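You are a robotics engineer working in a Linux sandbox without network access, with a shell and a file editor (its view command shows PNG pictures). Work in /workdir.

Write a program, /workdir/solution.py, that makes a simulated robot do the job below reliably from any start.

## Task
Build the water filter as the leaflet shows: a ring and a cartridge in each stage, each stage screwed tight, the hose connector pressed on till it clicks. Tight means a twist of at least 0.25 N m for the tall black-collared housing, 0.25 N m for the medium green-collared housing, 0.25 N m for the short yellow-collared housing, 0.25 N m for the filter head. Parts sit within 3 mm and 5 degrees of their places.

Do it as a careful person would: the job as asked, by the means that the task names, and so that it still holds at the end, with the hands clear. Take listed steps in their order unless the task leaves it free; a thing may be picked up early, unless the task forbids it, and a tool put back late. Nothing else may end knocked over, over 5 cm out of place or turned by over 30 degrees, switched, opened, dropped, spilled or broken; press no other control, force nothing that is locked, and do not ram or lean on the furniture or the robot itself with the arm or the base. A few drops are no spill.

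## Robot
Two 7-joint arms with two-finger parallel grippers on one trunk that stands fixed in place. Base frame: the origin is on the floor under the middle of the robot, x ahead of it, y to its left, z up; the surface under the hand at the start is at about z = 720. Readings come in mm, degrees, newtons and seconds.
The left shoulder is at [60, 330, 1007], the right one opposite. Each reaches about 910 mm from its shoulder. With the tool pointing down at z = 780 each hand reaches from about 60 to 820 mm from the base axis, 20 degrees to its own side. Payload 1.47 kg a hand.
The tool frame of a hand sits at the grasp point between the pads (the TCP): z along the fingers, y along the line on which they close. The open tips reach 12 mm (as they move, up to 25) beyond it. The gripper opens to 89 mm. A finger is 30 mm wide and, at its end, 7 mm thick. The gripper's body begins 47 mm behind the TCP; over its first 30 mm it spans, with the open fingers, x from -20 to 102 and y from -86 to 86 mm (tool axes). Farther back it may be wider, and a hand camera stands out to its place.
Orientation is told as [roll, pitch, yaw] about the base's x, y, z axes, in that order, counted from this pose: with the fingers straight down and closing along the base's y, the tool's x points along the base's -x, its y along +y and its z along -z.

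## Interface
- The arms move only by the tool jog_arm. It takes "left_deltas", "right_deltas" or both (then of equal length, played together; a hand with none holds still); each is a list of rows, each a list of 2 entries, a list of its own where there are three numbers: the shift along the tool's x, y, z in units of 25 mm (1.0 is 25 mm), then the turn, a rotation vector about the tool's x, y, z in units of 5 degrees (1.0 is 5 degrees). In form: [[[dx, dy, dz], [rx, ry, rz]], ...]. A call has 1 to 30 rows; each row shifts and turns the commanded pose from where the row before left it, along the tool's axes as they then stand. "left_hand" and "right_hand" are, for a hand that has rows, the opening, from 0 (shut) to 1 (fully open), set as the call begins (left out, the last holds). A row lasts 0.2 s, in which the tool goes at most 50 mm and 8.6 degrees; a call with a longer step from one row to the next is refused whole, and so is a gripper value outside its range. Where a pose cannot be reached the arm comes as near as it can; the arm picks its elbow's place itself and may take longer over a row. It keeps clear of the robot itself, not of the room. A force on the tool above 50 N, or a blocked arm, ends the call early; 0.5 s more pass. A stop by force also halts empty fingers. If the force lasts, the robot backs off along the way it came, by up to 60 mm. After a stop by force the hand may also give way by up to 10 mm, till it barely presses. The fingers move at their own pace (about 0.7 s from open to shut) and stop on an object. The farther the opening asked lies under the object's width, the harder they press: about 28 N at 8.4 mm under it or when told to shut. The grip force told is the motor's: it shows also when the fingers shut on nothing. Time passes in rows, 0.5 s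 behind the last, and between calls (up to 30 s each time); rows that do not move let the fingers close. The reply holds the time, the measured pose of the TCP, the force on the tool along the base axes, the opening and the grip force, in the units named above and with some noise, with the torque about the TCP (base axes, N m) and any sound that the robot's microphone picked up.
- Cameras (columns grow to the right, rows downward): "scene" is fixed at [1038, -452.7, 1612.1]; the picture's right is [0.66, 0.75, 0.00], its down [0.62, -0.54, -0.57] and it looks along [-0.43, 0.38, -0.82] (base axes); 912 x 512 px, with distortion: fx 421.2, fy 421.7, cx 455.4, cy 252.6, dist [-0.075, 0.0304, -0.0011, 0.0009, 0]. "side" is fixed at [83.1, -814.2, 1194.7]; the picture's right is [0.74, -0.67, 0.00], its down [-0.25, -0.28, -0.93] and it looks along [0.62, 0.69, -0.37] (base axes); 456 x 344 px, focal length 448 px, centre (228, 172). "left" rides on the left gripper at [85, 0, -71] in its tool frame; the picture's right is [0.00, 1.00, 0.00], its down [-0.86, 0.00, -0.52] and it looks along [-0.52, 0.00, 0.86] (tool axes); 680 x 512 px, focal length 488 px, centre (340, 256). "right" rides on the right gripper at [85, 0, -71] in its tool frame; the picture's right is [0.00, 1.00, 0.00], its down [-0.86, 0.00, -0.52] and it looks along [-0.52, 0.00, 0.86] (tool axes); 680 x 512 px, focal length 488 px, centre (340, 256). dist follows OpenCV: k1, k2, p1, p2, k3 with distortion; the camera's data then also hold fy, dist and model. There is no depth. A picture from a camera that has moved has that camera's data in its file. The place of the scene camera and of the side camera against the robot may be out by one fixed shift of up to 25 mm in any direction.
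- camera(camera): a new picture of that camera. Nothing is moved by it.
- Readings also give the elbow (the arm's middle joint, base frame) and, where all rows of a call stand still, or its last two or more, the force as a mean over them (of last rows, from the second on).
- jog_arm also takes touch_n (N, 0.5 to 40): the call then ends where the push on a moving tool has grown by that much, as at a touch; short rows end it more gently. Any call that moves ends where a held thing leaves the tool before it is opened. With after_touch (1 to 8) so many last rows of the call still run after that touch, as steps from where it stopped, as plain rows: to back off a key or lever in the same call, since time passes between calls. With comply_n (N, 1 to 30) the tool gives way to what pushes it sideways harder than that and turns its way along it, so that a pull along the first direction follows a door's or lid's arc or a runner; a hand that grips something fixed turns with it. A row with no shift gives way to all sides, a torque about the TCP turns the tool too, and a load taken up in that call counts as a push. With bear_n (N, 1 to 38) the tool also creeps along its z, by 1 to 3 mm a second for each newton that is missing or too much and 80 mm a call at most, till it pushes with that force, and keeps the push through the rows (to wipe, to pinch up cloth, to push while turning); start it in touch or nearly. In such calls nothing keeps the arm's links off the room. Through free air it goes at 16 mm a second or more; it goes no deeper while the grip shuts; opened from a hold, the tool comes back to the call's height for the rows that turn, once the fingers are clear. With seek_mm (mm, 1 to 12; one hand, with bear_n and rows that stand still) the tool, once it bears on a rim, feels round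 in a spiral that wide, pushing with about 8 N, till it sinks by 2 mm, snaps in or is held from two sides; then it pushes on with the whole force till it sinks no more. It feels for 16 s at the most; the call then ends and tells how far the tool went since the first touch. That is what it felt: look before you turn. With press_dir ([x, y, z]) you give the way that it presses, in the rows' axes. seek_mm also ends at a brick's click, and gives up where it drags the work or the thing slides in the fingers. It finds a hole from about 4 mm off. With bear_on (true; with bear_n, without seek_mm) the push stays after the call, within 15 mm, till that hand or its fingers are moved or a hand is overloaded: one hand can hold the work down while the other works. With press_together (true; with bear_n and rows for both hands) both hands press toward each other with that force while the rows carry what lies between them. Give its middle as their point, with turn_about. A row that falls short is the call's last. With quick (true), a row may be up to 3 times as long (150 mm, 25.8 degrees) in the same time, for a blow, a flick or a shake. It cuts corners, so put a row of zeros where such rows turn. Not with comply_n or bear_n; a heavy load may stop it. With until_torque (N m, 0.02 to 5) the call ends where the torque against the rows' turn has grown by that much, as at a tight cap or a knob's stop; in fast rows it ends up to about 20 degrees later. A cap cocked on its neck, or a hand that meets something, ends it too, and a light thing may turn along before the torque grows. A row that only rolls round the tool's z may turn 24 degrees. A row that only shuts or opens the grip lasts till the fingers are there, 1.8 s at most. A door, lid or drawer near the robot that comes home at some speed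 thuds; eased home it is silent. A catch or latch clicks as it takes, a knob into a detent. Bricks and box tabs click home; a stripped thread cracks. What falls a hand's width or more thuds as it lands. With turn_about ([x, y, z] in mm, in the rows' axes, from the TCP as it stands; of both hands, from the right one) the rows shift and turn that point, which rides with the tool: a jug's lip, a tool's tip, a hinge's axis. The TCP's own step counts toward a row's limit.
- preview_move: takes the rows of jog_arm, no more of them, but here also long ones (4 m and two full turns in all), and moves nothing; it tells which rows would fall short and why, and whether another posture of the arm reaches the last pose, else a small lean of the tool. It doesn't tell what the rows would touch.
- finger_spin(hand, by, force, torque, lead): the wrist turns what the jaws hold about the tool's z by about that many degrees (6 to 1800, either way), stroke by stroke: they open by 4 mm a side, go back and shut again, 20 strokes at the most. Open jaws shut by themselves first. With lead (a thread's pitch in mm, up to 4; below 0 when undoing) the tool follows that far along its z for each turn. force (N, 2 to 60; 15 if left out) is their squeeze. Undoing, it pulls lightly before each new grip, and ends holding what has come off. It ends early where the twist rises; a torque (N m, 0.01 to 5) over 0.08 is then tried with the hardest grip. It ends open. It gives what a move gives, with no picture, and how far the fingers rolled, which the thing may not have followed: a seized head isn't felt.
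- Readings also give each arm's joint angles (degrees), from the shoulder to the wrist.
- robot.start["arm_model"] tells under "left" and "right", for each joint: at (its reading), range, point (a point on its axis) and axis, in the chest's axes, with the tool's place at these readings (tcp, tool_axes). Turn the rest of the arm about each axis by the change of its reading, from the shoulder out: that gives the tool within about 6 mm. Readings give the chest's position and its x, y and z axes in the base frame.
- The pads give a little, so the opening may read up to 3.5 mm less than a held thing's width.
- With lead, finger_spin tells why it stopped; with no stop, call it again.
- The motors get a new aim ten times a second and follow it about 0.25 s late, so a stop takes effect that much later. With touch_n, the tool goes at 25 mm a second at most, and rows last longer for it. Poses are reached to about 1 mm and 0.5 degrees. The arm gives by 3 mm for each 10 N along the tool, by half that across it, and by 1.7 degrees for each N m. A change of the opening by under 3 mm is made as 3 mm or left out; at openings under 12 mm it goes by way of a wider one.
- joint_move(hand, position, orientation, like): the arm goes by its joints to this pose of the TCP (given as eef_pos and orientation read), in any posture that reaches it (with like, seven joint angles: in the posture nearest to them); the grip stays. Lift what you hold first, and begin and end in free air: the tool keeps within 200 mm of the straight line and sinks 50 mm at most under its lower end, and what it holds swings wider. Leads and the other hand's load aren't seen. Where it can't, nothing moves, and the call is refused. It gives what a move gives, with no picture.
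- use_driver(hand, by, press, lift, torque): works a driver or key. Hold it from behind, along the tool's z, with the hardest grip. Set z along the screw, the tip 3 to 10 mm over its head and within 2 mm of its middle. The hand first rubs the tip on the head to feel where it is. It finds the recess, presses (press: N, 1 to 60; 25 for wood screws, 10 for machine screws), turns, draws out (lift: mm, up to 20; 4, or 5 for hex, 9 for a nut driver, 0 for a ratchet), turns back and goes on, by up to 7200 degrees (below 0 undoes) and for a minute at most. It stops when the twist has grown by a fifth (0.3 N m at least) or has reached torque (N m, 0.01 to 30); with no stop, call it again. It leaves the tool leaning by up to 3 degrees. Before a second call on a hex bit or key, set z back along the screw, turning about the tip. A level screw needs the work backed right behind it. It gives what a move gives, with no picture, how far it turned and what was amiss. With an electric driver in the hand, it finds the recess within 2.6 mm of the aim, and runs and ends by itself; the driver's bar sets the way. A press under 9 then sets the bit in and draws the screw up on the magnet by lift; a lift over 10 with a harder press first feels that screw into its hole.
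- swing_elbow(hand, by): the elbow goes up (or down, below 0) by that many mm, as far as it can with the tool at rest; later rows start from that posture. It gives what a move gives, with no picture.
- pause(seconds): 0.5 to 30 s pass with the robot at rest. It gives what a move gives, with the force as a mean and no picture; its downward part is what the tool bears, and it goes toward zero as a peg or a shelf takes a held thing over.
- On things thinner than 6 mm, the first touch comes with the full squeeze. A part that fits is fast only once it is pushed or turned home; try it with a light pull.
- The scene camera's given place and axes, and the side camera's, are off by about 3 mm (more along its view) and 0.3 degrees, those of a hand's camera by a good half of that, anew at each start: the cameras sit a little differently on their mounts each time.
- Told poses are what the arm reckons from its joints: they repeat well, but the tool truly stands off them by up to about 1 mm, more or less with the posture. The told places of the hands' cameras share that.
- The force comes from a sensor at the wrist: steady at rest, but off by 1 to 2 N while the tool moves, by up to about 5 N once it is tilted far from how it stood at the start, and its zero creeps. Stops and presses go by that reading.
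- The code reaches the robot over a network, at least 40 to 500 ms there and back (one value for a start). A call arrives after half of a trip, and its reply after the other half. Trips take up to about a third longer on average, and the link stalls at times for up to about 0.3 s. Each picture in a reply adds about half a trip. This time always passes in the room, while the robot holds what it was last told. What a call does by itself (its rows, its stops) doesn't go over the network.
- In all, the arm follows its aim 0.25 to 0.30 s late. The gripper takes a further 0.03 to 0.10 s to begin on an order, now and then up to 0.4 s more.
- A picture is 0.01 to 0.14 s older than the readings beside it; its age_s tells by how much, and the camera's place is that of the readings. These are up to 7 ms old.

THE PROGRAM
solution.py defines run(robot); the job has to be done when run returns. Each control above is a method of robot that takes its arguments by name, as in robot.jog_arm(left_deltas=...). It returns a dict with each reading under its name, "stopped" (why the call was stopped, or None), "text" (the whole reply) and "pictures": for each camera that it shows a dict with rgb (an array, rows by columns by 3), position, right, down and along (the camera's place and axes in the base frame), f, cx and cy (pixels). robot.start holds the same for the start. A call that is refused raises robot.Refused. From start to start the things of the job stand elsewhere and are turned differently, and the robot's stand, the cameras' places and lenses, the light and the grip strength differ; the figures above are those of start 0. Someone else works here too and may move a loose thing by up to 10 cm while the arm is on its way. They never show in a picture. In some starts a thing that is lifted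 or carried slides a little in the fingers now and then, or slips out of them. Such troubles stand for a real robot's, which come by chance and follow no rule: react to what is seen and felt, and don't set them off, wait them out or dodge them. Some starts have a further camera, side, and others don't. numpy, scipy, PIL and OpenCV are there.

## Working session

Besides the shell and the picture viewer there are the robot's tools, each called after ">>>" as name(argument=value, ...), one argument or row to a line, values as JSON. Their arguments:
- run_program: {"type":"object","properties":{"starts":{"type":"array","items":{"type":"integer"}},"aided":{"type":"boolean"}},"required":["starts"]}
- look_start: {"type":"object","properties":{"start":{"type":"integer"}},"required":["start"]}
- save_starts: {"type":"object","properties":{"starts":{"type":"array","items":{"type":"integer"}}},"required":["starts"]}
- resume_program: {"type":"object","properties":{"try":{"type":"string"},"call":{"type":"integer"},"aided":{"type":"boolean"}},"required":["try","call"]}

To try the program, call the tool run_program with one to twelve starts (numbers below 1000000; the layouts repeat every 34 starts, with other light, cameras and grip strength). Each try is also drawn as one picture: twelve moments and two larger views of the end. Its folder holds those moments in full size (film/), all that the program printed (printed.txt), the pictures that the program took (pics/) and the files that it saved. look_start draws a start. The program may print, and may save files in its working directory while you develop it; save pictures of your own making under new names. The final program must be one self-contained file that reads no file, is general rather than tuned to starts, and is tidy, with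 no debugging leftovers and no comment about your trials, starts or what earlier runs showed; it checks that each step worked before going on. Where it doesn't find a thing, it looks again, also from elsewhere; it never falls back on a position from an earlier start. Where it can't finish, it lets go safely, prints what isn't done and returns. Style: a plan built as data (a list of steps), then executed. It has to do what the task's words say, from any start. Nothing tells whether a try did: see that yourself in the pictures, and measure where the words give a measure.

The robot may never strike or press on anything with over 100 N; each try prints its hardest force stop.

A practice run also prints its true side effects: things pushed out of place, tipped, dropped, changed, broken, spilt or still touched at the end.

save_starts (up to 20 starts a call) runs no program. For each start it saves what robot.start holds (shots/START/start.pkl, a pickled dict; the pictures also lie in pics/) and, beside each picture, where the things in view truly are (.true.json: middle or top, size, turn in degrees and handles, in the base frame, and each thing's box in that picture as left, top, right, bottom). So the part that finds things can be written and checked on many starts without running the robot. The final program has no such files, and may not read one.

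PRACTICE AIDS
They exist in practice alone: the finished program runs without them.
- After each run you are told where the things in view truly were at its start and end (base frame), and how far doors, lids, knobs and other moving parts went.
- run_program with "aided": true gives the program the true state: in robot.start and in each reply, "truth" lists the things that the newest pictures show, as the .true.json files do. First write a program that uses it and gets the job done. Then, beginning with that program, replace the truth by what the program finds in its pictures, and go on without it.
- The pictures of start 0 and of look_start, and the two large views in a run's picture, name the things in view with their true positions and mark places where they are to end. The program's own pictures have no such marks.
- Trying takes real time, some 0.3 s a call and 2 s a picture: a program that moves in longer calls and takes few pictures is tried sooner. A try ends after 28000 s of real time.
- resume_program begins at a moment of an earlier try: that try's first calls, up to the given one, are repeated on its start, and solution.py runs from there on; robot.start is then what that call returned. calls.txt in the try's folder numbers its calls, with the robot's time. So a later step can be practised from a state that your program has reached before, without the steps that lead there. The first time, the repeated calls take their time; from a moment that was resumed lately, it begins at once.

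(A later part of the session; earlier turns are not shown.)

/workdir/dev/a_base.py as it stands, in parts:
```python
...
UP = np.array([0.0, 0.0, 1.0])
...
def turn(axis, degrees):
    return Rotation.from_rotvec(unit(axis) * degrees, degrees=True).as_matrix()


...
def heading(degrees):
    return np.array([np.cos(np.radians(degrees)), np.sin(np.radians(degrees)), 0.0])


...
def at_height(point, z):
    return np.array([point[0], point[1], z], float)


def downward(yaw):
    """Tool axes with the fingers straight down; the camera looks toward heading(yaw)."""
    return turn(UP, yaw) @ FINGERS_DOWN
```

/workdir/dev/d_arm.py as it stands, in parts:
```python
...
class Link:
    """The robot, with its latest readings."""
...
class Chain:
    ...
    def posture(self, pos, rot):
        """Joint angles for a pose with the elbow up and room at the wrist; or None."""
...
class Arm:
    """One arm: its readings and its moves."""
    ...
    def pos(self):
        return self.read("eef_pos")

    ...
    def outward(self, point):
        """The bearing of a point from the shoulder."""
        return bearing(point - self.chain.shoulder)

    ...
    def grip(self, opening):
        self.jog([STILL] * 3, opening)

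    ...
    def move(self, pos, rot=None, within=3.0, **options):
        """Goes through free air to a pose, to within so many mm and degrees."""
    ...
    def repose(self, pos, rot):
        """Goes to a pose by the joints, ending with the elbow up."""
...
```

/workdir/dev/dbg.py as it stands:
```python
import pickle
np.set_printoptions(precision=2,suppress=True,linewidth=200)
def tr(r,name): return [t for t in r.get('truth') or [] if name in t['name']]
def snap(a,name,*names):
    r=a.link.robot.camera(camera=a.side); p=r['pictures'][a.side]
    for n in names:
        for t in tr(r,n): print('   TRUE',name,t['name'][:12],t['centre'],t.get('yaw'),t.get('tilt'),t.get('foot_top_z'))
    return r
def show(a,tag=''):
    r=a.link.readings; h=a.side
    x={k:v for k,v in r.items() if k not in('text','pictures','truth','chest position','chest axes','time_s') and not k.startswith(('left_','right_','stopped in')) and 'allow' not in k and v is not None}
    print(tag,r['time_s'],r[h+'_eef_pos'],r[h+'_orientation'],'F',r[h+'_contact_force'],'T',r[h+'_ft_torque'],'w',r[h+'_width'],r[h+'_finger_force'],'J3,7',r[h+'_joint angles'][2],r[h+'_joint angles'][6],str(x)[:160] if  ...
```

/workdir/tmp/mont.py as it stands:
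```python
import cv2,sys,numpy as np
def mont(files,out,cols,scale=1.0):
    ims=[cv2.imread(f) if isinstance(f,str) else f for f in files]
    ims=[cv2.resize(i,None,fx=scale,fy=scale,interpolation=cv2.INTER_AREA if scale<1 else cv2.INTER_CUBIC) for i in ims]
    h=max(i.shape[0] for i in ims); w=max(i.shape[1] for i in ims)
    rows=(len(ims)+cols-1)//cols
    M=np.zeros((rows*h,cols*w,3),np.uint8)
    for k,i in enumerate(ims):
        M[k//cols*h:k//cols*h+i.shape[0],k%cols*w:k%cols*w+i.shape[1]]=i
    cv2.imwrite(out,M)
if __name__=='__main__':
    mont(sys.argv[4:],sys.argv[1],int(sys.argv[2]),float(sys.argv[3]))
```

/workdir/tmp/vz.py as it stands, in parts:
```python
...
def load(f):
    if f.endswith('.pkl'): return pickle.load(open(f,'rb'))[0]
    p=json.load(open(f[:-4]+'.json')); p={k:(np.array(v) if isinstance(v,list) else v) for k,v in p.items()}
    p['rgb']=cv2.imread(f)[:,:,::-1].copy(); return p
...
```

```bash
cd /workdir
cat > dev/e6.py <<'E'
def run(robot):
    link=Link(robot); S=robot.start; L=Arm(link,'left'); R=Arm(link,'right')
    A=np.array; data=[]; things={}
    def pic(a,tag):
        r=robot.camera(camera=a.side); p=dict(r['pictures'][a.side])
        p['png']=cv2.imencode('.png',p.pop('rgb'))[1]; p.update(tag=tag,side=a.side,pos=a.pos,rot=a.rot,opening=a.opening,truth=r['truth'])
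        for t in r['truth']: things[(t['name'],tuple(np.round(A(t['centre'])/20)))]=t
        data.append(p)
    for t in S['truth']: things[(t['name'],tuple(np.round(A(t['centre'])/20)))]=t
    home={L:A([380,400,1000.]),R:A([380,-400,1000.])}
    for a in (L,R): a.repose(home[a],downward(a.outward(home[a])+40))
    for a,ys in((L,(360,120)),(R,(-300,-80))):
        for y in ys:
            p=A([540,y,980.]); a.move(p,downward(a.outward(p)+20 if a is L else max(a.outward(p)+20,15))); a.grip(89); pic(a,'survey')
        a.move(home[a],downward(a.outward(home[a])+40))
    todo=[t for t in things.values() if any(k in t['name'] for k in('housing','head','foot','connector',' cartridge','ring')) and 'tray' not in t['name']]
    seen=0
    for a in (L,R):
        for t in todo:
            if (a is L)!=any(k in t['name'] for k in('housing','head','foot')): continue
            if 'ring' in t['name']:
                seen+=1
                if seen not in(1,4): continue
            c=A(t['centre']); top=at_height(c,t['foot_top_z'][1])
            for off in (25,80):
                o=a.outward(c); side=np.cross(heading(o),UP)
                for lean in (0,10,20,30,40):
                    T=turn(side,lean); rot=T@downward(o+off); pos=top+T@(UP*75)
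                    pos[2]=max(pos[2],835)
                    if a.chain.posture(pos+heading(o)*15,rot) is not None: break
                try:
                    a.move(pos,rot); a.grip(89); pic(a,t['name'])
                except Trouble as e: print(e)
        a.move(a.pos+[-60,0,60]); a.move(home[a],downward(a.outward(home[a])+40))
    pickle.dump(data,open('data.pkl','wb'))
    print([(t['name'],t['centre'],t.get('size'),t.get('yaw'),t.get('tilt')) for t in things.values() if any(k in t['name'] for k in ('leaf','grey cl','basin','bowl'))])
E
cat dev/a_base.py dev/d_arm.py dev/dbg.py dev/e6.py > solution.py
```

```text
(no output)
```

>>> run_program(
  starts=[2,4,8,13,17,18,26,31],
  aided=true,
)

```text
start 2: the program ran to its end; ended at 133 s after 92 calls; force stops 0; side effects: none; picture: runs/013_start2/film.png
truly, at the start (base frame, mm): filter foot middle [657.0, 18.0, 752.0], turned -96.0 degrees; sealing ring middle [557.0, -206.0, 739.0], turned -87.0 degrees; carbon cartridge middle [690.0, -125.0, 753.0], turned -87.0 degrees; sealing ring middle [561.0, -284.0, 739.0], turned -87.0 degrees; zeolite cartridge middle [644.0, -139.0, 749.0], turned -1.0 degrees; sealing ring middle [635.0, -202.0, 739.0], turned -87.0 degrees; felt cartridge middle [574.0, -117.0, 745.0], turned 31.0 degrees; sealing ring middle [639.0, -280.0, 739.0], turned -87.0 degrees; mesh cartridge middle [708.0, -328.0, 735.0], turned 26.0 degrees; tall black-collared housing middle [682.0, 276.0, 757.0], turned -90.0 degrees; medium green-collared housing middle [694.0, 198.0, 753.0], turned -12.0 degrees; short yellow-collared housing middle [578.0, 276.0, 749.0], turned -90.0 degrees; filter head middle [550.0, 163.0, 747.0], turned -120.0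 degrees; hose connector middle [719.0, -196.0, 743.0], turned 82.0 degrees; green housing tray middle [630.0, 230.0, 728.0], turned -90.0 degrees; cartridge board middle [624.0, -208.0, 728.0], turned -87.0 degrees
truly, at the end (base frame, mm): filter foot middle [657.0, 18.0, 752.0], turned -96.0 degrees; sealing ring middle [557.0, -206.0, 739.0], turned -87.0 degrees; carbon cartridge middle [690.0, -125.0, 753.0], turned -87.0 degrees; sealing ring middle [561.0, -284.0, 739.0], turned -87.0 degrees; zeolite cartridge middle [644.0, -139.0, 749.0], turned -1.0 degrees; sealing ring middle [635.0, -202.0, 739.0], turned -87.0 degrees; felt cartridge middle [574.0, -117.0, 745.0], turned 31.0 degrees; sealing ring middle [639.0, -280.0, 739.0], turned -87.0 degrees; mesh cartridge middle [708.0, -328.0, 735.0], turned 26.0 degrees; tall black-collared housing middle [682.0, 276.0, 757.0], turned -90.0 degrees; medium green-collared housing middle [694.0, 198.0, 753.0], turned -12.0 degrees; short yellow-collared housing middle [578.0, 276.0, 749.0], turned -90.0 degrees; filter head middle [550.0, 163.0, 747.0], turned -120.0 degrees; hose connector middle [719.0, -196.0, 743.0], turned 82.0 degrees; blue t-shirt middle [463.0, -506.0, 765.0], its own corners (two of the hem, then the upper outer ends) [[563.0, -550.0, 722.0], [530.0, -531.0, 721.0], [560.0, -466.0, 750.0], [560.0, -481.0, 724.0]], the middle of its top edge [405.0, -484.0, 798.0], 12% lying open; green housing tray middle [630.0, 230.0, 728.0], turned -90.0 degrees
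[('grey cloth', [886.0, 15.0, 826.0], None, None, None), ('leaflet', [886.0, -343.0, 853.0], [420.0, 193.0, 265.0], -87.0, 0)]

start 4: the program ran to its end; ended at 166 s after 92 calls; force stops 0; side effects: none; picture: runs/013_start4/film.png
truly, at the start (base frame, mm): filter foot middle [702.0, 85.0, 752.0], turned -86.0 degrees; sealing ring middle [614.0, -150.0, 739.0], turned -90.0 degrees; carbon cartridge middle [750.0, -75.0, 753.0], turned -90.0 degrees; sealing ring middle [614.0, -228.0, 739.0], turned -90.0 degrees; zeolite cartridge middle [670.0, -70.0, 749.0], turned 141.0 degrees; sealing ring middle [692.0, -150.0, 739.0], turned -90.0 degrees; felt cartridge middle [610.0, -75.0, 745.0], turned -90.0 degrees; sealing ring middle [692.0, -228.0, 739.0], turned -90.0 degrees; mesh cartridge middle [771.0, -166.0, 739.0], turned -18.0 degrees; tall black-collared housing middle [687.0, 330.0, 751.0], turned 98.0 degrees; medium green-collared housing middle [737.0, 224.0, 753.0], turned -156.0 degrees; short yellow-collared housing middle [601.0, 321.0, 749.0], turned 37.0 degrees; filter head middle [628.0, 234.0, 747.0], turned -90.0 degrees; hose connector middle [779.0, -359.0, 734.0], turned 103.0 degrees; cartridge board middle [680.0, -155.0, 728.0], turned -90.0 degrees; blue t-shirt middle [513.0, -456.0, 765.0], its own corners (two of the hem, then the upper outer ends) [[613.0, -500.0, 722.0], [580.0, -481.0, 721.0], [610.0, -416.0, 750.0], [610.0, -431.0, 724.0]], the middle of its top edge [455.0, -434.0, 798.0], 12% lying open
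truly, at the end (base frame, mm): filter foot middle [702.0, 85.0, 752.0], turned -86.0 degrees; sealing ring middle [614.0, -150.0, 739.0], turned -90.0 degrees; carbon cartridge middle [750.0, -75.0, 753.0], turned -90.0 degrees; sealing ring middle [614.0, -228.0, 739.0], turned -90.0 degrees; zeolite cartridge middle [670.0, -70.0, 749.0], turned 141.0 degrees; sealing ring middle [692.0, -150.0, 739.0], turned -90.0 degrees; felt cartridge middle [610.0, -75.0, 745.0], turned -90.0 degrees; sealing ring middle [692.0, -228.0, 739.0], turned -90.0 degrees; mesh cartridge middle [771.0, -166.0, 739.0], turned -18.0 degrees; tall black-collared housing middle [675.0, 277.0, 752.0], turned 148.0 degrees; medium green-collared housing middle [737.0, 224.0, 753.0], turned -156.0 degrees; short yellow-collared housing middle [601.0, 321.0, 749.0], turned 37.0 degrees; filter head middle [628.0, 234.0, 747.0], turned -90.0 degrees; hose connector middle [779.0, -359.0, 734.0], turned 103.0 degrees; blue t-shirt middle [513.0, -456.0, 765.0], its own corners (two of the hem, then the upper outer ends) [[613.0, -500.0, 722.0], [580.0, -481.0, 721.0], [610.0, -416.0, 750.0], [610.0, -431.0, 724.0]], the middle of its top edge [455.0, -434.0, 798.0], 12% lying open; green housing tray middle [680.0, 280.0, 728.0], turned -90.0 degrees
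[('grey cloth', [936.0, 65.0, 826.0], None, None, None), ('leaflet', [918.0, -299.0, 853.0], [420.0, 193.0, 265.0], -88.0, 0)]

start 8: the program ran to its end; ended at 161 s after 92 calls; force stops 0; side effects: none; picture: runs/013_start8/film.png
truly, at the start (base frame, mm): filter foot middle [661.0, 179.0, 752.0], turned 10.0 degrees; sealing ring middle [614.0, -50.0, 739.0], turned -90.0 degrees; carbon cartridge middle [750.0, 25.0, 753.0], turned -90.0 degrees; sealing ring middle [614.0, -128.0, 739.0], turned -90.0 degrees; zeolite cartridge middle [680.0, 25.0, 749.0], turned -90.0 degrees; sealing ring middle [692.0, -50.0, 739.0], turned -90.0 degrees; felt cartridge middle [628.0, 31.0, 745.0], turned -12.0 degrees; sealing ring middle [692.0, -128.0, 739.0], turned -90.0 degrees; mesh cartridge middle [758.0, -50.0, 739.0], turned -90.0 degrees; tall black-collared housing middle [719.0, 431.0, 757.0], turned -88.0 degrees; medium green-collared housing middle [723.0, 339.0, 753.0], turned -88.0 degrees; short yellow-collared housing middle [606.0, 448.0, 749.0], turned 56.0 degrees; filter head middle [626.0, 312.0, 747.0], turned 60.0 degrees; hose connector middle [797.0, -109.0, 739.0], turned -49.0 degrees; blue t-shirt middle [513.0, -356.0, 765.0], its own corners (two of the hem, then the upper outer ends) [[613.0, -400.0, 722.0], [580.0, -381.0, 721.0], [610.0, -316.0, 750.0], [610.0, -331.0, 724.0]], the middle of its top edge [455.0, -334.0, 798.0], 12% lying open; green housing tray middle [669.0, 383.0, 728.0], turned -88.0 degrees
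truly, at the end (base frame, mm): filter foot middle [661.0, 179.0, 752.0], turned 10.0 degrees; sealing ring middle [614.0, -50.0, 739.0], turned -90.0 degrees; carbon cartridge middle [750.0, 25.0, 753.0], turned -90.0 degrees; sealing ring middle [614.0, -128.0, 739.0], turned -90.0 degrees; zeolite cartridge middle [680.0, 25.0, 749.0], turned -90.0 degrees; sealing ring middle [692.0, -50.0, 739.0], turned -90.0 degrees; felt cartridge middle [628.0, 31.0, 745.0], turned -12.0 degrees; sealing ring middle [692.0, -128.0, 739.0], turned -90.0 degrees; mesh cartridge middle [758.0, -50.0, 739.0], turned -90.0 degrees; tall black-collared housing middle [719.0, 431.0, 757.0], turned -88.0 degrees; medium green-collared housing middle [723.0, 339.0, 753.0], turned -88.0 degrees; short yellow-collared housing middle [606.0, 448.0, 749.0], turned 56.0 degrees; filter head middle [626.0, 312.0, 747.0], turned 60.0 degrees; hose connector middle [797.0, -109.0, 739.0], turned -49.0 degrees; blue t-shirt middle [513.0, -356.0, 765.0], its own corners (two of the hem, then the upper outer ends) [[613.0, -400.0, 722.0], [580.0, -381.0, 721.0], [610.0, -316.0, 750.0], [610.0, -331.0, 724.0]], the middle of its top edge [455.0, -334.0, 798.0], 12% lying open; green housing tray middle [669.0, 383.0, 728.0], turned -88.0 degrees
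[('grey cloth', [936.0, 165.0, 826.0], None, None, None), ('leaflet', [954.0, -212.0, 853.0], [420.0, 193.0, 265.0], -94.0, 0)]

start 13: the program ran to its end; ended at 129 s after 92 calls; force stops 0; side effects: none; picture: runs/013_start13/film.png
truly, at the start (base frame, mm): filter foot middle [696.0, 122.0, 752.0], turned -100.0 degrees; sealing ring middle [610.0, -93.0, 739.0], turned -91.0 degrees; carbon cartridge middle [747.0, -20.0, 753.0], turned -91.0 degrees; sealing ring middle [609.0, -171.0, 739.0], turned -91.0 degrees; zeolite cartridge middle [677.0, -19.0, 749.0], turned -91.0 degrees; sealing ring middle [688.0, -94.0, 739.0], turned -91.0 degrees; felt cartridge middle [607.0, -18.0, 745.0], turned -91.0 degrees; sealing ring middle [687.0, -172.0, 739.0], turned -91.0 degrees; mesh cartridge middle [763.0, -225.0, 735.0], turned -143.0 degrees; tall black-collared housing middle [751.0, 400.0, 751.0], turned 137.0 degrees; medium green-collared housing middle [709.0, 269.0, 753.0], turned 10.0 degrees; short yellow-collared housing middle [611.0, 362.0, 749.0], turned -57.0 degrees; filter head middle [628.0, 284.0, 747.0], turned -90.0 degrees; hose connector middle [750.0, -123.0, 743.0], turned -171.0 degrees; blue t-shirt middle [513.0, -406.0, 765.0], its own corners (two of the hem, then the upper outer ends) [[613.0, -450.0, 722.0], [580.0, -431.0, 721.0], [610.0, -366.0, 750.0], [610.0, -381.0, 724.0]], the middle of its top edge [455.0, -384.0, 798.0], 12% lying open
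truly, at the end (base frame, mm): filter foot middle [696.0, 122.0, 752.0], turned -100.0 degrees; sealing ring middle [610.0, -93.0, 739.0], turned -91.0 degrees; carbon cartridge middle [747.0, -20.0, 753.0], turned -91.0 degrees; sealing ring middle [609.0, -171.0, 739.0], turned -91.0 degrees; zeolite cartridge middle [707.0, -17.0, 749.0], turned -92.0 degrees; sealing ring middle [688.0, -94.0, 739.0], turned -91.0 degrees; felt cartridge middle [607.0, -18.0, 745.0], turned -91.0 degrees; sealing ring middle [687.0, -172.0, 739.0], turned -91.0 degrees; mesh cartridge middle [763.0, -225.0, 735.0], turned -143.0 degrees; tall black-collared housing middle [751.0, 400.0, 751.0], turned 137.0 degrees; medium green-collared housing middle [709.0, 269.0, 753.0], turned 10.0 degrees; short yellow-collared housing middle [611.0, 362.0, 749.0], turned -57.0 degrees; filter head middle [628.0, 284.0, 747.0], turned -90.0 degrees; hose connector middle [750.0, -123.0, 743.0], turned 149.0 degrees; blue t-shirt middle [513.0, -406.0, 765.0], its own corners (two of the hem, then the upper outer ends) [[613.0, -450.0, 722.0], [580.0, -431.0, 721.0], [610.0, -366.0, 750.0], [610.0, -381.0, 724.0]], the middle of its top edge [455.0, -384.0, 798.0], 12% lying open; green housing tray middle [680.0, 330.0, 728.0], turned -90.0 degrees
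[('grey cloth', [936.0, 115.0, 827.0], None, None, None), ('leaflet', [942.0, -240.0, 853.0], [420.0, 193.0, 265.0], -92.0, 0)]

start 17: the program ran to its end; ended at 128 s after 92 calls; force stops 0; side effects: none; picture: runs/013_start17/film.png
truly, at the start (base frame, mm): filter foot middle [652.0, 115.0, 752.0], turned -92.0 degrees; sealing ring middle [564.0, -100.0, 739.0], turned -90.0 degrees; carbon cartridge middle [700.0, -25.0, 753.0], turned -90.0 degrees; sealing ring middle [564.0, -178.0, 739.0], turned -90.0 degrees; zeolite cartridge middle [630.0, -25.0, 749.0], turned -90.0 degrees; sealing ring middle [642.0, -100.0, 739.0], turned -90.0 degrees; felt cartridge middle [560.0, -25.0, 745.0], turned -90.0 degrees; sealing ring middle [642.0, -178.0, 739.0], turned -90.0 degrees; mesh cartridge middle [744.0, -230.0, 735.0], turned -6.0 degrees; tall black-collared housing middle [674.0, 366.0, 752.0], turned -109.0 degrees; medium green-collared housing middle [664.0, 269.0, 753.0], turned -97.0 degrees; short yellow-collared housing middle [571.0, 372.0, 749.0], turned -97.0 degrees; filter head middle [563.0, 258.0, 747.0], turned -130.0 degrees; hose connector middle [773.0, -200.0, 734.0], turned -33.0 degrees; blue t-shirt middle [463.0, -406.0, 765.0], its own corners (two of the hem, then the upper outer ends) [[563.0, -450.0, 722.0], [530.0, -431.0, 721.0], [560.0, -366.0, 750.0], [560.0, -381.0, 724.0]], the middle of its top edge [405.0, -384.0, 798.0], 12% lying open; green housing tray middle [617.0, 321.0, 728.0], turned -97.0 degrees
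truly, at the end (base frame, mm): filter foot middle [652.0, 115.0, 752.0], turned -92.0 degrees; sealing ring middle [564.0, -100.0, 739.0], turned -90.0 degrees; carbon cartridge middle [700.0, -25.0, 753.0], turned -90.0 degrees; sealing ring middle [564.0, -178.0, 739.0], turned -90.0 degrees; zeolite cartridge middle [630.0, -25.0, 749.0], turned -90.0 degrees; sealing ring middle [642.0, -100.0, 739.0], turned -90.0 degrees; felt cartridge middle [560.0, -25.0, 745.0], turned -90.0 degrees; sealing ring middle [642.0, -178.0, 739.0], turned -90.0 degrees; mesh cartridge middle [744.0, -230.0, 735.0], turned -6.0 degrees; tall black-collared housing middle [674.0, 366.0, 752.0], turned -109.0 degrees; medium green-collared housing middle [664.0, 269.0, 753.0], turned -97.0 degrees; short yellow-collared housing middle [571.0, 372.0, 749.0], turned -97.0 degrees; filter head middle [563.0, 258.0, 747.0], turned -130.0 degrees; hose connector middle [773.0, -200.0, 734.0], turned -33.0 degrees; blue t-shirt middle [463.0, -406.0, 765.0], its own corners (two of the hem, then the upper outer ends) [[563.0, -450.0, 722.0], [530.0, -431.0, 721.0], [560.0, -366.0, 750.0], [560.0, -381.0, 724.0]], the middle of its top edge [405.0, -384.0, 798.0], 12% lying open; green housing tray middle [617.0, 321.0, 728.0], turned -97.0 degrees
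[('grey cloth', [886.0, 115.0, 826.0], None, None, None), ('leaflet', [893.0, -237.0, 853.0], [420.0, 193.0, 265.0], -88.0, 0)]

start 18: the program ran to its end; ended at 131 s after 92 calls; force stops 0; side effects: none; picture: runs/013_start18/film.png
truly, at the start (base frame, mm): filter foot middle [709.0, 75.0, 752.0], turned 93.0 degrees; sealing ring middle [664.0, -150.0, 739.0], turned -90.0 degrees; carbon cartridge middle [800.0, -75.0, 753.0], turned -90.0 degrees; sealing ring middle [664.0, -228.0, 739.0], turned -90.0 degrees; zeolite cartridge middle [730.0, -75.0, 749.0], turned -90.0 degrees; sealing ring middle [742.0, -150.0, 739.0], turned -90.0 degrees; felt cartridge middle [660.0, -75.0, 745.0], turned -90.0 degrees; sealing ring middle [742.0, -228.0, 739.0], turned -90.0 degrees; mesh cartridge middle [808.0, -150.0, 739.0], turned -90.0 degrees; tall black-collared housing middle [774.0, 311.0, 757.0], turned -92.0 degrees; medium green-collared housing middle [771.0, 219.0, 753.0], turned -92.0 degrees; short yellow-collared housing middle [652.0, 333.0, 749.0], turned 179.0 degrees; filter head middle [667.0, 223.0, 747.0], turned -92.0 degrees; hose connector middle [871.0, -225.0, 734.0], turned -29.0 degrees; blue t-shirt middle [563.0, -456.0, 765.0], its own corners (two of the hem, then the upper outer ends) [[663.0, -500.0, 722.0], [630.0, -481.0, 721.0], [660.0, -416.0, 750.0], [660.0, -431.0, 724.0]], the middle of its top edge [505.0, -434.0, 798.0], 12% lying open; cartridge board middle [730.0, -155.0, 728.0], turned -90.0 degrees
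truly, at the end (base frame, mm): filter foot middle [709.0, 75.0, 752.0], turned 93.0 degrees; sealing ring middle [664.0, -150.0, 739.0], turned -90.0 degrees; carbon cartridge middle [800.0, -75.0, 753.0], turned -90.0 degrees; sealing ring middle [664.0, -228.0, 739.0], turned -90.0 degrees; zeolite cartridge middle [730.0, -75.0, 749.0], turned -90.0 degrees; sealing ring middle [742.0, -150.0, 739.0], turned -90.0 degrees; felt cartridge middle [660.0, -75.0, 745.0], turned -90.0 degrees; sealing ring middle [742.0, -228.0, 739.0], turned -90.0 degrees; mesh cartridge middle [808.0, -150.0, 739.0], turned -90.0 degrees; tall black-collared housing middle [774.0, 311.0, 757.0], turned -92.0 degrees; medium green-collared housing middle [771.0, 219.0, 753.0], turned -92.0 degrees; short yellow-collared housing middle [652.0, 333.0, 749.0], turned 179.0 degrees; filter head middle [667.0, 223.0, 747.0], turned -92.0 degrees; hose connector middle [871.0, -225.0, 734.0], turned -29.0 degrees; blue t-shirt middle [563.0, -456.0, 765.0], its own corners (two of the hem, then the upper outer ends) [[663.0, -500.0, 722.0], [630.0, -481.0, 721.0], [660.0, -416.0, 750.0], [660.0, -431.0, 724.0]], the middle of its top edge [505.0, -434.0, 798.0], 12% lying open
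[('grey cloth', [986.0, 65.0, 826.0], None, None, None), ('leaflet', [1014.0, -283.0, 853.0], [420.0, 193.0, 265.0], -90.0, 0)]

start 26: the program ran to its end; ended at 128 s after 92 calls; force stops 0; side effects: none; picture: runs/013_start26/film.png
truly, at the start (base frame, mm): filter foot middle [668.0, 37.0, 752.0], turned -92.0 degrees; sealing ring middle [557.0, -192.0, 739.0], turned -94.0 degrees; carbon cartridge middle [698.0, -126.0, 753.0], turned -94.0 degrees; sealing ring middle [552.0, -270.0, 739.0], turned -94.0 degrees; zeolite cartridge middle [628.0, -121.0, 749.0], turned -94.0 degrees; sealing ring middle [635.0, -197.0, 739.0], turned -94.0 degrees; felt cartridge middle [558.0, -117.0, 745.0], turned -94.0 degrees; sealing ring middle [630.0, -275.0, 739.0], turned -94.0 degrees; mesh cartridge middle [729.0, -224.0, 739.0], turned -3.0 degrees; tall black-collared housing middle [648.0, 275.0, 751.0], turned 61.0 degrees; medium green-collared housing middle [682.0, 184.0, 753.0], turned -90.0 degrees; short yellow-collared housing middle [551.0, 286.0, 749.0], turned 142.0 degrees; filter head middle [578.0, 184.0, 747.0], turned -90.0 degrees; hose connector middle [658.0, -370.0, 734.0], turned 45.0 degrees; green housing tray middle [630.0, 230.0, 728.0], turned -90.0 degrees; cartridge board middle [623.0, -201.0, 728.0], turned -94.0 degrees
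truly, at the end (base frame, mm): filter foot middle [668.0, 37.0, 752.0], turned -92.0 degrees; sealing ring middle [557.0, -192.0, 739.0], turned -94.0 degrees; carbon cartridge middle [698.0, -126.0, 753.0], turned -94.0 degrees; sealing ring middle [552.0, -270.0, 739.0], turned -94.0 degrees; zeolite cartridge middle [628.0, -121.0, 749.0], turned -94.0 degrees; sealing ring middle [635.0, -197.0, 739.0], turned -94.0 degrees; felt cartridge middle [558.0, -117.0, 745.0], turned -94.0 degrees; sealing ring middle [630.0, -275.0, 739.0], turned -94.0 degrees; mesh cartridge middle [729.0, -224.0, 739.0], turned -3.0 degrees; tall black-collared housing middle [648.0, 275.0, 751.0], turned 61.0 degrees; medium green-collared housing middle [682.0, 184.0, 753.0], turned -90.0 degrees; short yellow-collared housing middle [551.0, 286.0, 749.0], turned 142.0 degrees; filter head middle [578.0, 184.0, 747.0], turned -90.0 degrees; hose connector middle [658.0, -370.0, 734.0], turned 45.0 degrees; blue t-shirt middle [463.0, -506.0, 765.0], its own corners (two of the hem, then the upper outer ends) [[563.0, -550.0, 722.0], [530.0, -531.0, 721.0], [560.0, -466.0, 750.0], [560.0, -481.0, 724.0]], the middle of its top edge [405.0, -484.0, 798.0], 12% lying open; green housing tray middle [630.0, 230.0, 728.0], turned -90.0 degrees
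[('grey cloth', [886.0, 15.0, 826.0], None, None, None), ('leaflet', [906.0, -341.0, 853.0], [420.0, 193.0, 265.0], -93.0, 0)]

start 31: the program ran to its end; ended at 144 s after 92 calls; force stops 0; side effects: none; picture: runs/013_start31/film.png
truly, at the start (base frame, mm): filter foot middle [690.0, 177.0, 752.0], turned -95.0 degrees; sealing ring middle [614.0, -50.0, 739.0], turned -90.0 degrees; carbon cartridge middle [750.0, 25.0, 753.0], turned -90.0 degrees; sealing ring middle [614.0, -128.0, 739.0], turned -90.0 degrees; zeolite cartridge middle [680.0, 25.0, 749.0], turned -90.0 degrees; sealing ring middle [692.0, -50.0, 739.0], turned -90.0 degrees; felt cartridge middle [630.0, 43.0, 745.0], turned 13.0 degrees; sealing ring middle [692.0, -128.0, 739.0], turned -90.0 degrees; mesh cartridge middle [799.0, -55.0, 735.0], turned -33.0 degrees; tall black-collared housing middle [745.0, 421.0, 751.0], turned 21.0 degrees; medium green-collared housing middle [732.0, 340.0, 753.0], turned -86.0 degrees; short yellow-collared housing middle [639.0, 420.0, 749.0], turned -4.0 degrees; filter head middle [615.0, 313.0, 747.0], turned -101.0 degrees; hose connector middle [789.0, -120.0, 743.0], turned 40.0 degrees; cartridge board middle [680.0, -55.0, 728.0], turned -90.0 degrees; green housing tray middle [677.0, 382.0, 728.0], turned -86.0 degrees
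truly, at the end (base frame, mm): filter foot middle [690.0, 177.0, 752.0], turned -95.0 degrees; sealing ring middle [614.0, -50.0, 739.0], turned -90.0 degrees; carbon cartridge middle [750.0, 25.0, 753.0], turned -90.0 degrees; sealing ring middle [614.0, -128.0, 739.0], turned -90.0 degrees; zeolite cartridge middle [680.0, 25.0, 749.0], turned -90.0 degrees; sealing ring middle [692.0, -50.0, 739.0], turned -90.0 degrees; felt cartridge middle [630.0, 43.0, 745.0], turned 13.0 degrees; sealing ring middle [692.0, -128.0, 739.0], turned -90.0 degrees; mesh cartridge middle [799.0, -55.0, 735.0], turned -33.0 degrees; tall black-collared housing middle [745.0, 421.0, 751.0], turned 21.0 degrees; medium green-collared housing middle [732.0, 340.0, 753.0], turned -86.0 degrees; short yellow-collared housing middle [639.0, 420.0, 749.0], turned -4.0 degrees; filter head middle [615.0, 313.0, 747.0], turned -101.0 degrees; hose connector middle [789.0, -120.0, 743.0], turned 40.0 degrees; blue t-shirt middle [513.0, -356.0, 765.0], its own corners (two of the hem, then the upper outer ends) [[613.0, -400.0, 722.0], [580.0, -381.0, 721.0], [610.0, -316.0, 750.0], [610.0, -331.0, 724.0]], the middle of its top edge [455.0, -334.0, 798.0], 12% lying open; green housing tray middle [677.0, 382.0, 728.0], turned -86.0 degrees
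[('grey cloth', [936.0, 165.0, 826.0], None, None, None), ('leaflet', [947.0, -212.0, 853.0], [420.0, 193.0, 265.0], -94.0, 0)]
```

```bash
cd /workdir; ls -la runs/*/data.pkl; for d in $(ls -d runs/* | tail -8); do echo $d; cut -c1-600 $d/printed.txt; done
```

```text
-rw-r--r-- 1 agent agent 12123087 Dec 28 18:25 runs/013_start13/data.pkl
-rw-r--r-- 1 agent agent 14863838 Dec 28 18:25 runs/013_start17/data.pkl
-rw-r--r-- 1 agent agent 14552524 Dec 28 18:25 runs/013_start18/data.pkl
-rw-r--r-- 1 agent agent 12433536 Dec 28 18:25 runs/013_start2/data.pkl
-rw-r--r-- 1 agent agent 13182791 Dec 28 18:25 runs/013_start26/data.pkl
-rw-r--r-- 1 agent agent 13049947 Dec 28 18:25 runs/013_start31/data.pkl
-rw-r--r-- 1 agent agent 13015522 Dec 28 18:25 runs/013_start4/data.pkl
-rw-r--r-- 1 agent agent 13826967 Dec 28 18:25 runs/013_start8/data.pkl
runs/013_start13
[('grey cloth', [936.0, 115.0, 827.0], None, None, None), ('leaflet', [942.0, -240.0, 853.0], [420.0, 193.0, 265.0], -92.0, 0)]
runs/013_start17
[('grey cloth', [886.0, 115.0, 826.0], None, None, None), ('leaflet', [893.0, -237.0, 853.0], [420.0, 193.0, 265.0], -88.0, 0)]
runs/013_start18
[('grey cloth', [986.0, 65.0, 826.0], None, None, None), ('leaflet', [1014.0, -283.0, 853.0], [420.0, 193.0, 265.0], -90.0, 0)]
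runs/013_start2
[('grey cloth', [886.0, 15.0, 826.0], None, None, None), ('leaflet', [886.0, -343.0, 853.0], [420.0, 193.0, 265.0], -87.0, 0)]
runs/013_start26
[('grey cloth', [886.0, 15.0, 826.0], None, None, None), ('leaflet', [906.0, -341.0, 853.0], [420.0, 193.0, 265.0], -93.0, 0)]
runs/013_start31
[('grey cloth', [936.0, 165.0, 826.0], None, None, None), ('leaflet', [947.0, -212.0, 853.0], [420.0, 193.0, 265.0], -94.0, 0)]
runs/013_start4
[('grey cloth', [936.0, 65.0, 826.0], None, None, None), ('leaflet', [918.0, -299.0, 853.0], [420.0, 193.0, 265.0], -88.0, 0)]
runs/013_start8
[('grey cloth', [936.0, 165.0, 826.0], None, None, None), ('leaflet', [954.0, -212.0, 853.0], [420.0, 193.0, 265.0], -94.0, 0)]
```

```bash
cd /workdir
cat >> tmp/vz.py <<'E'
def data(s,run='013'):
    D=pickle.load(open(f'/workdir/runs/{run}_start{s}/data.pkl','rb'))
    for p in D: p['rgb']=cv2.imdecode(p['png'],1)
    return D
E
cat > tmp/a.py <<'E'
from vz import *
ims=[]
for s in (4,17,31):
    ims+=[p['rgb'][:,:,::-1] for p in data(s) if p['tag']=='survey']
mont(ims,'tmp/m0.png',4,0.62)
ims=[]
for s,k in ((2,'mesh'),(17,'conn'),(8,'conn'),(18,'conn'),(31,'mesh'),(13,'tall'),(26,'head'),(4,'foot')):
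    ims+=[p['rgb'][100:420,170:510,::-1] for p in data(s) if k in p['tag']][:1]
mont(ims,'tmp/m.png',4,1.25)
E
python3 tmp/a.py
```

```text
(no output)
```

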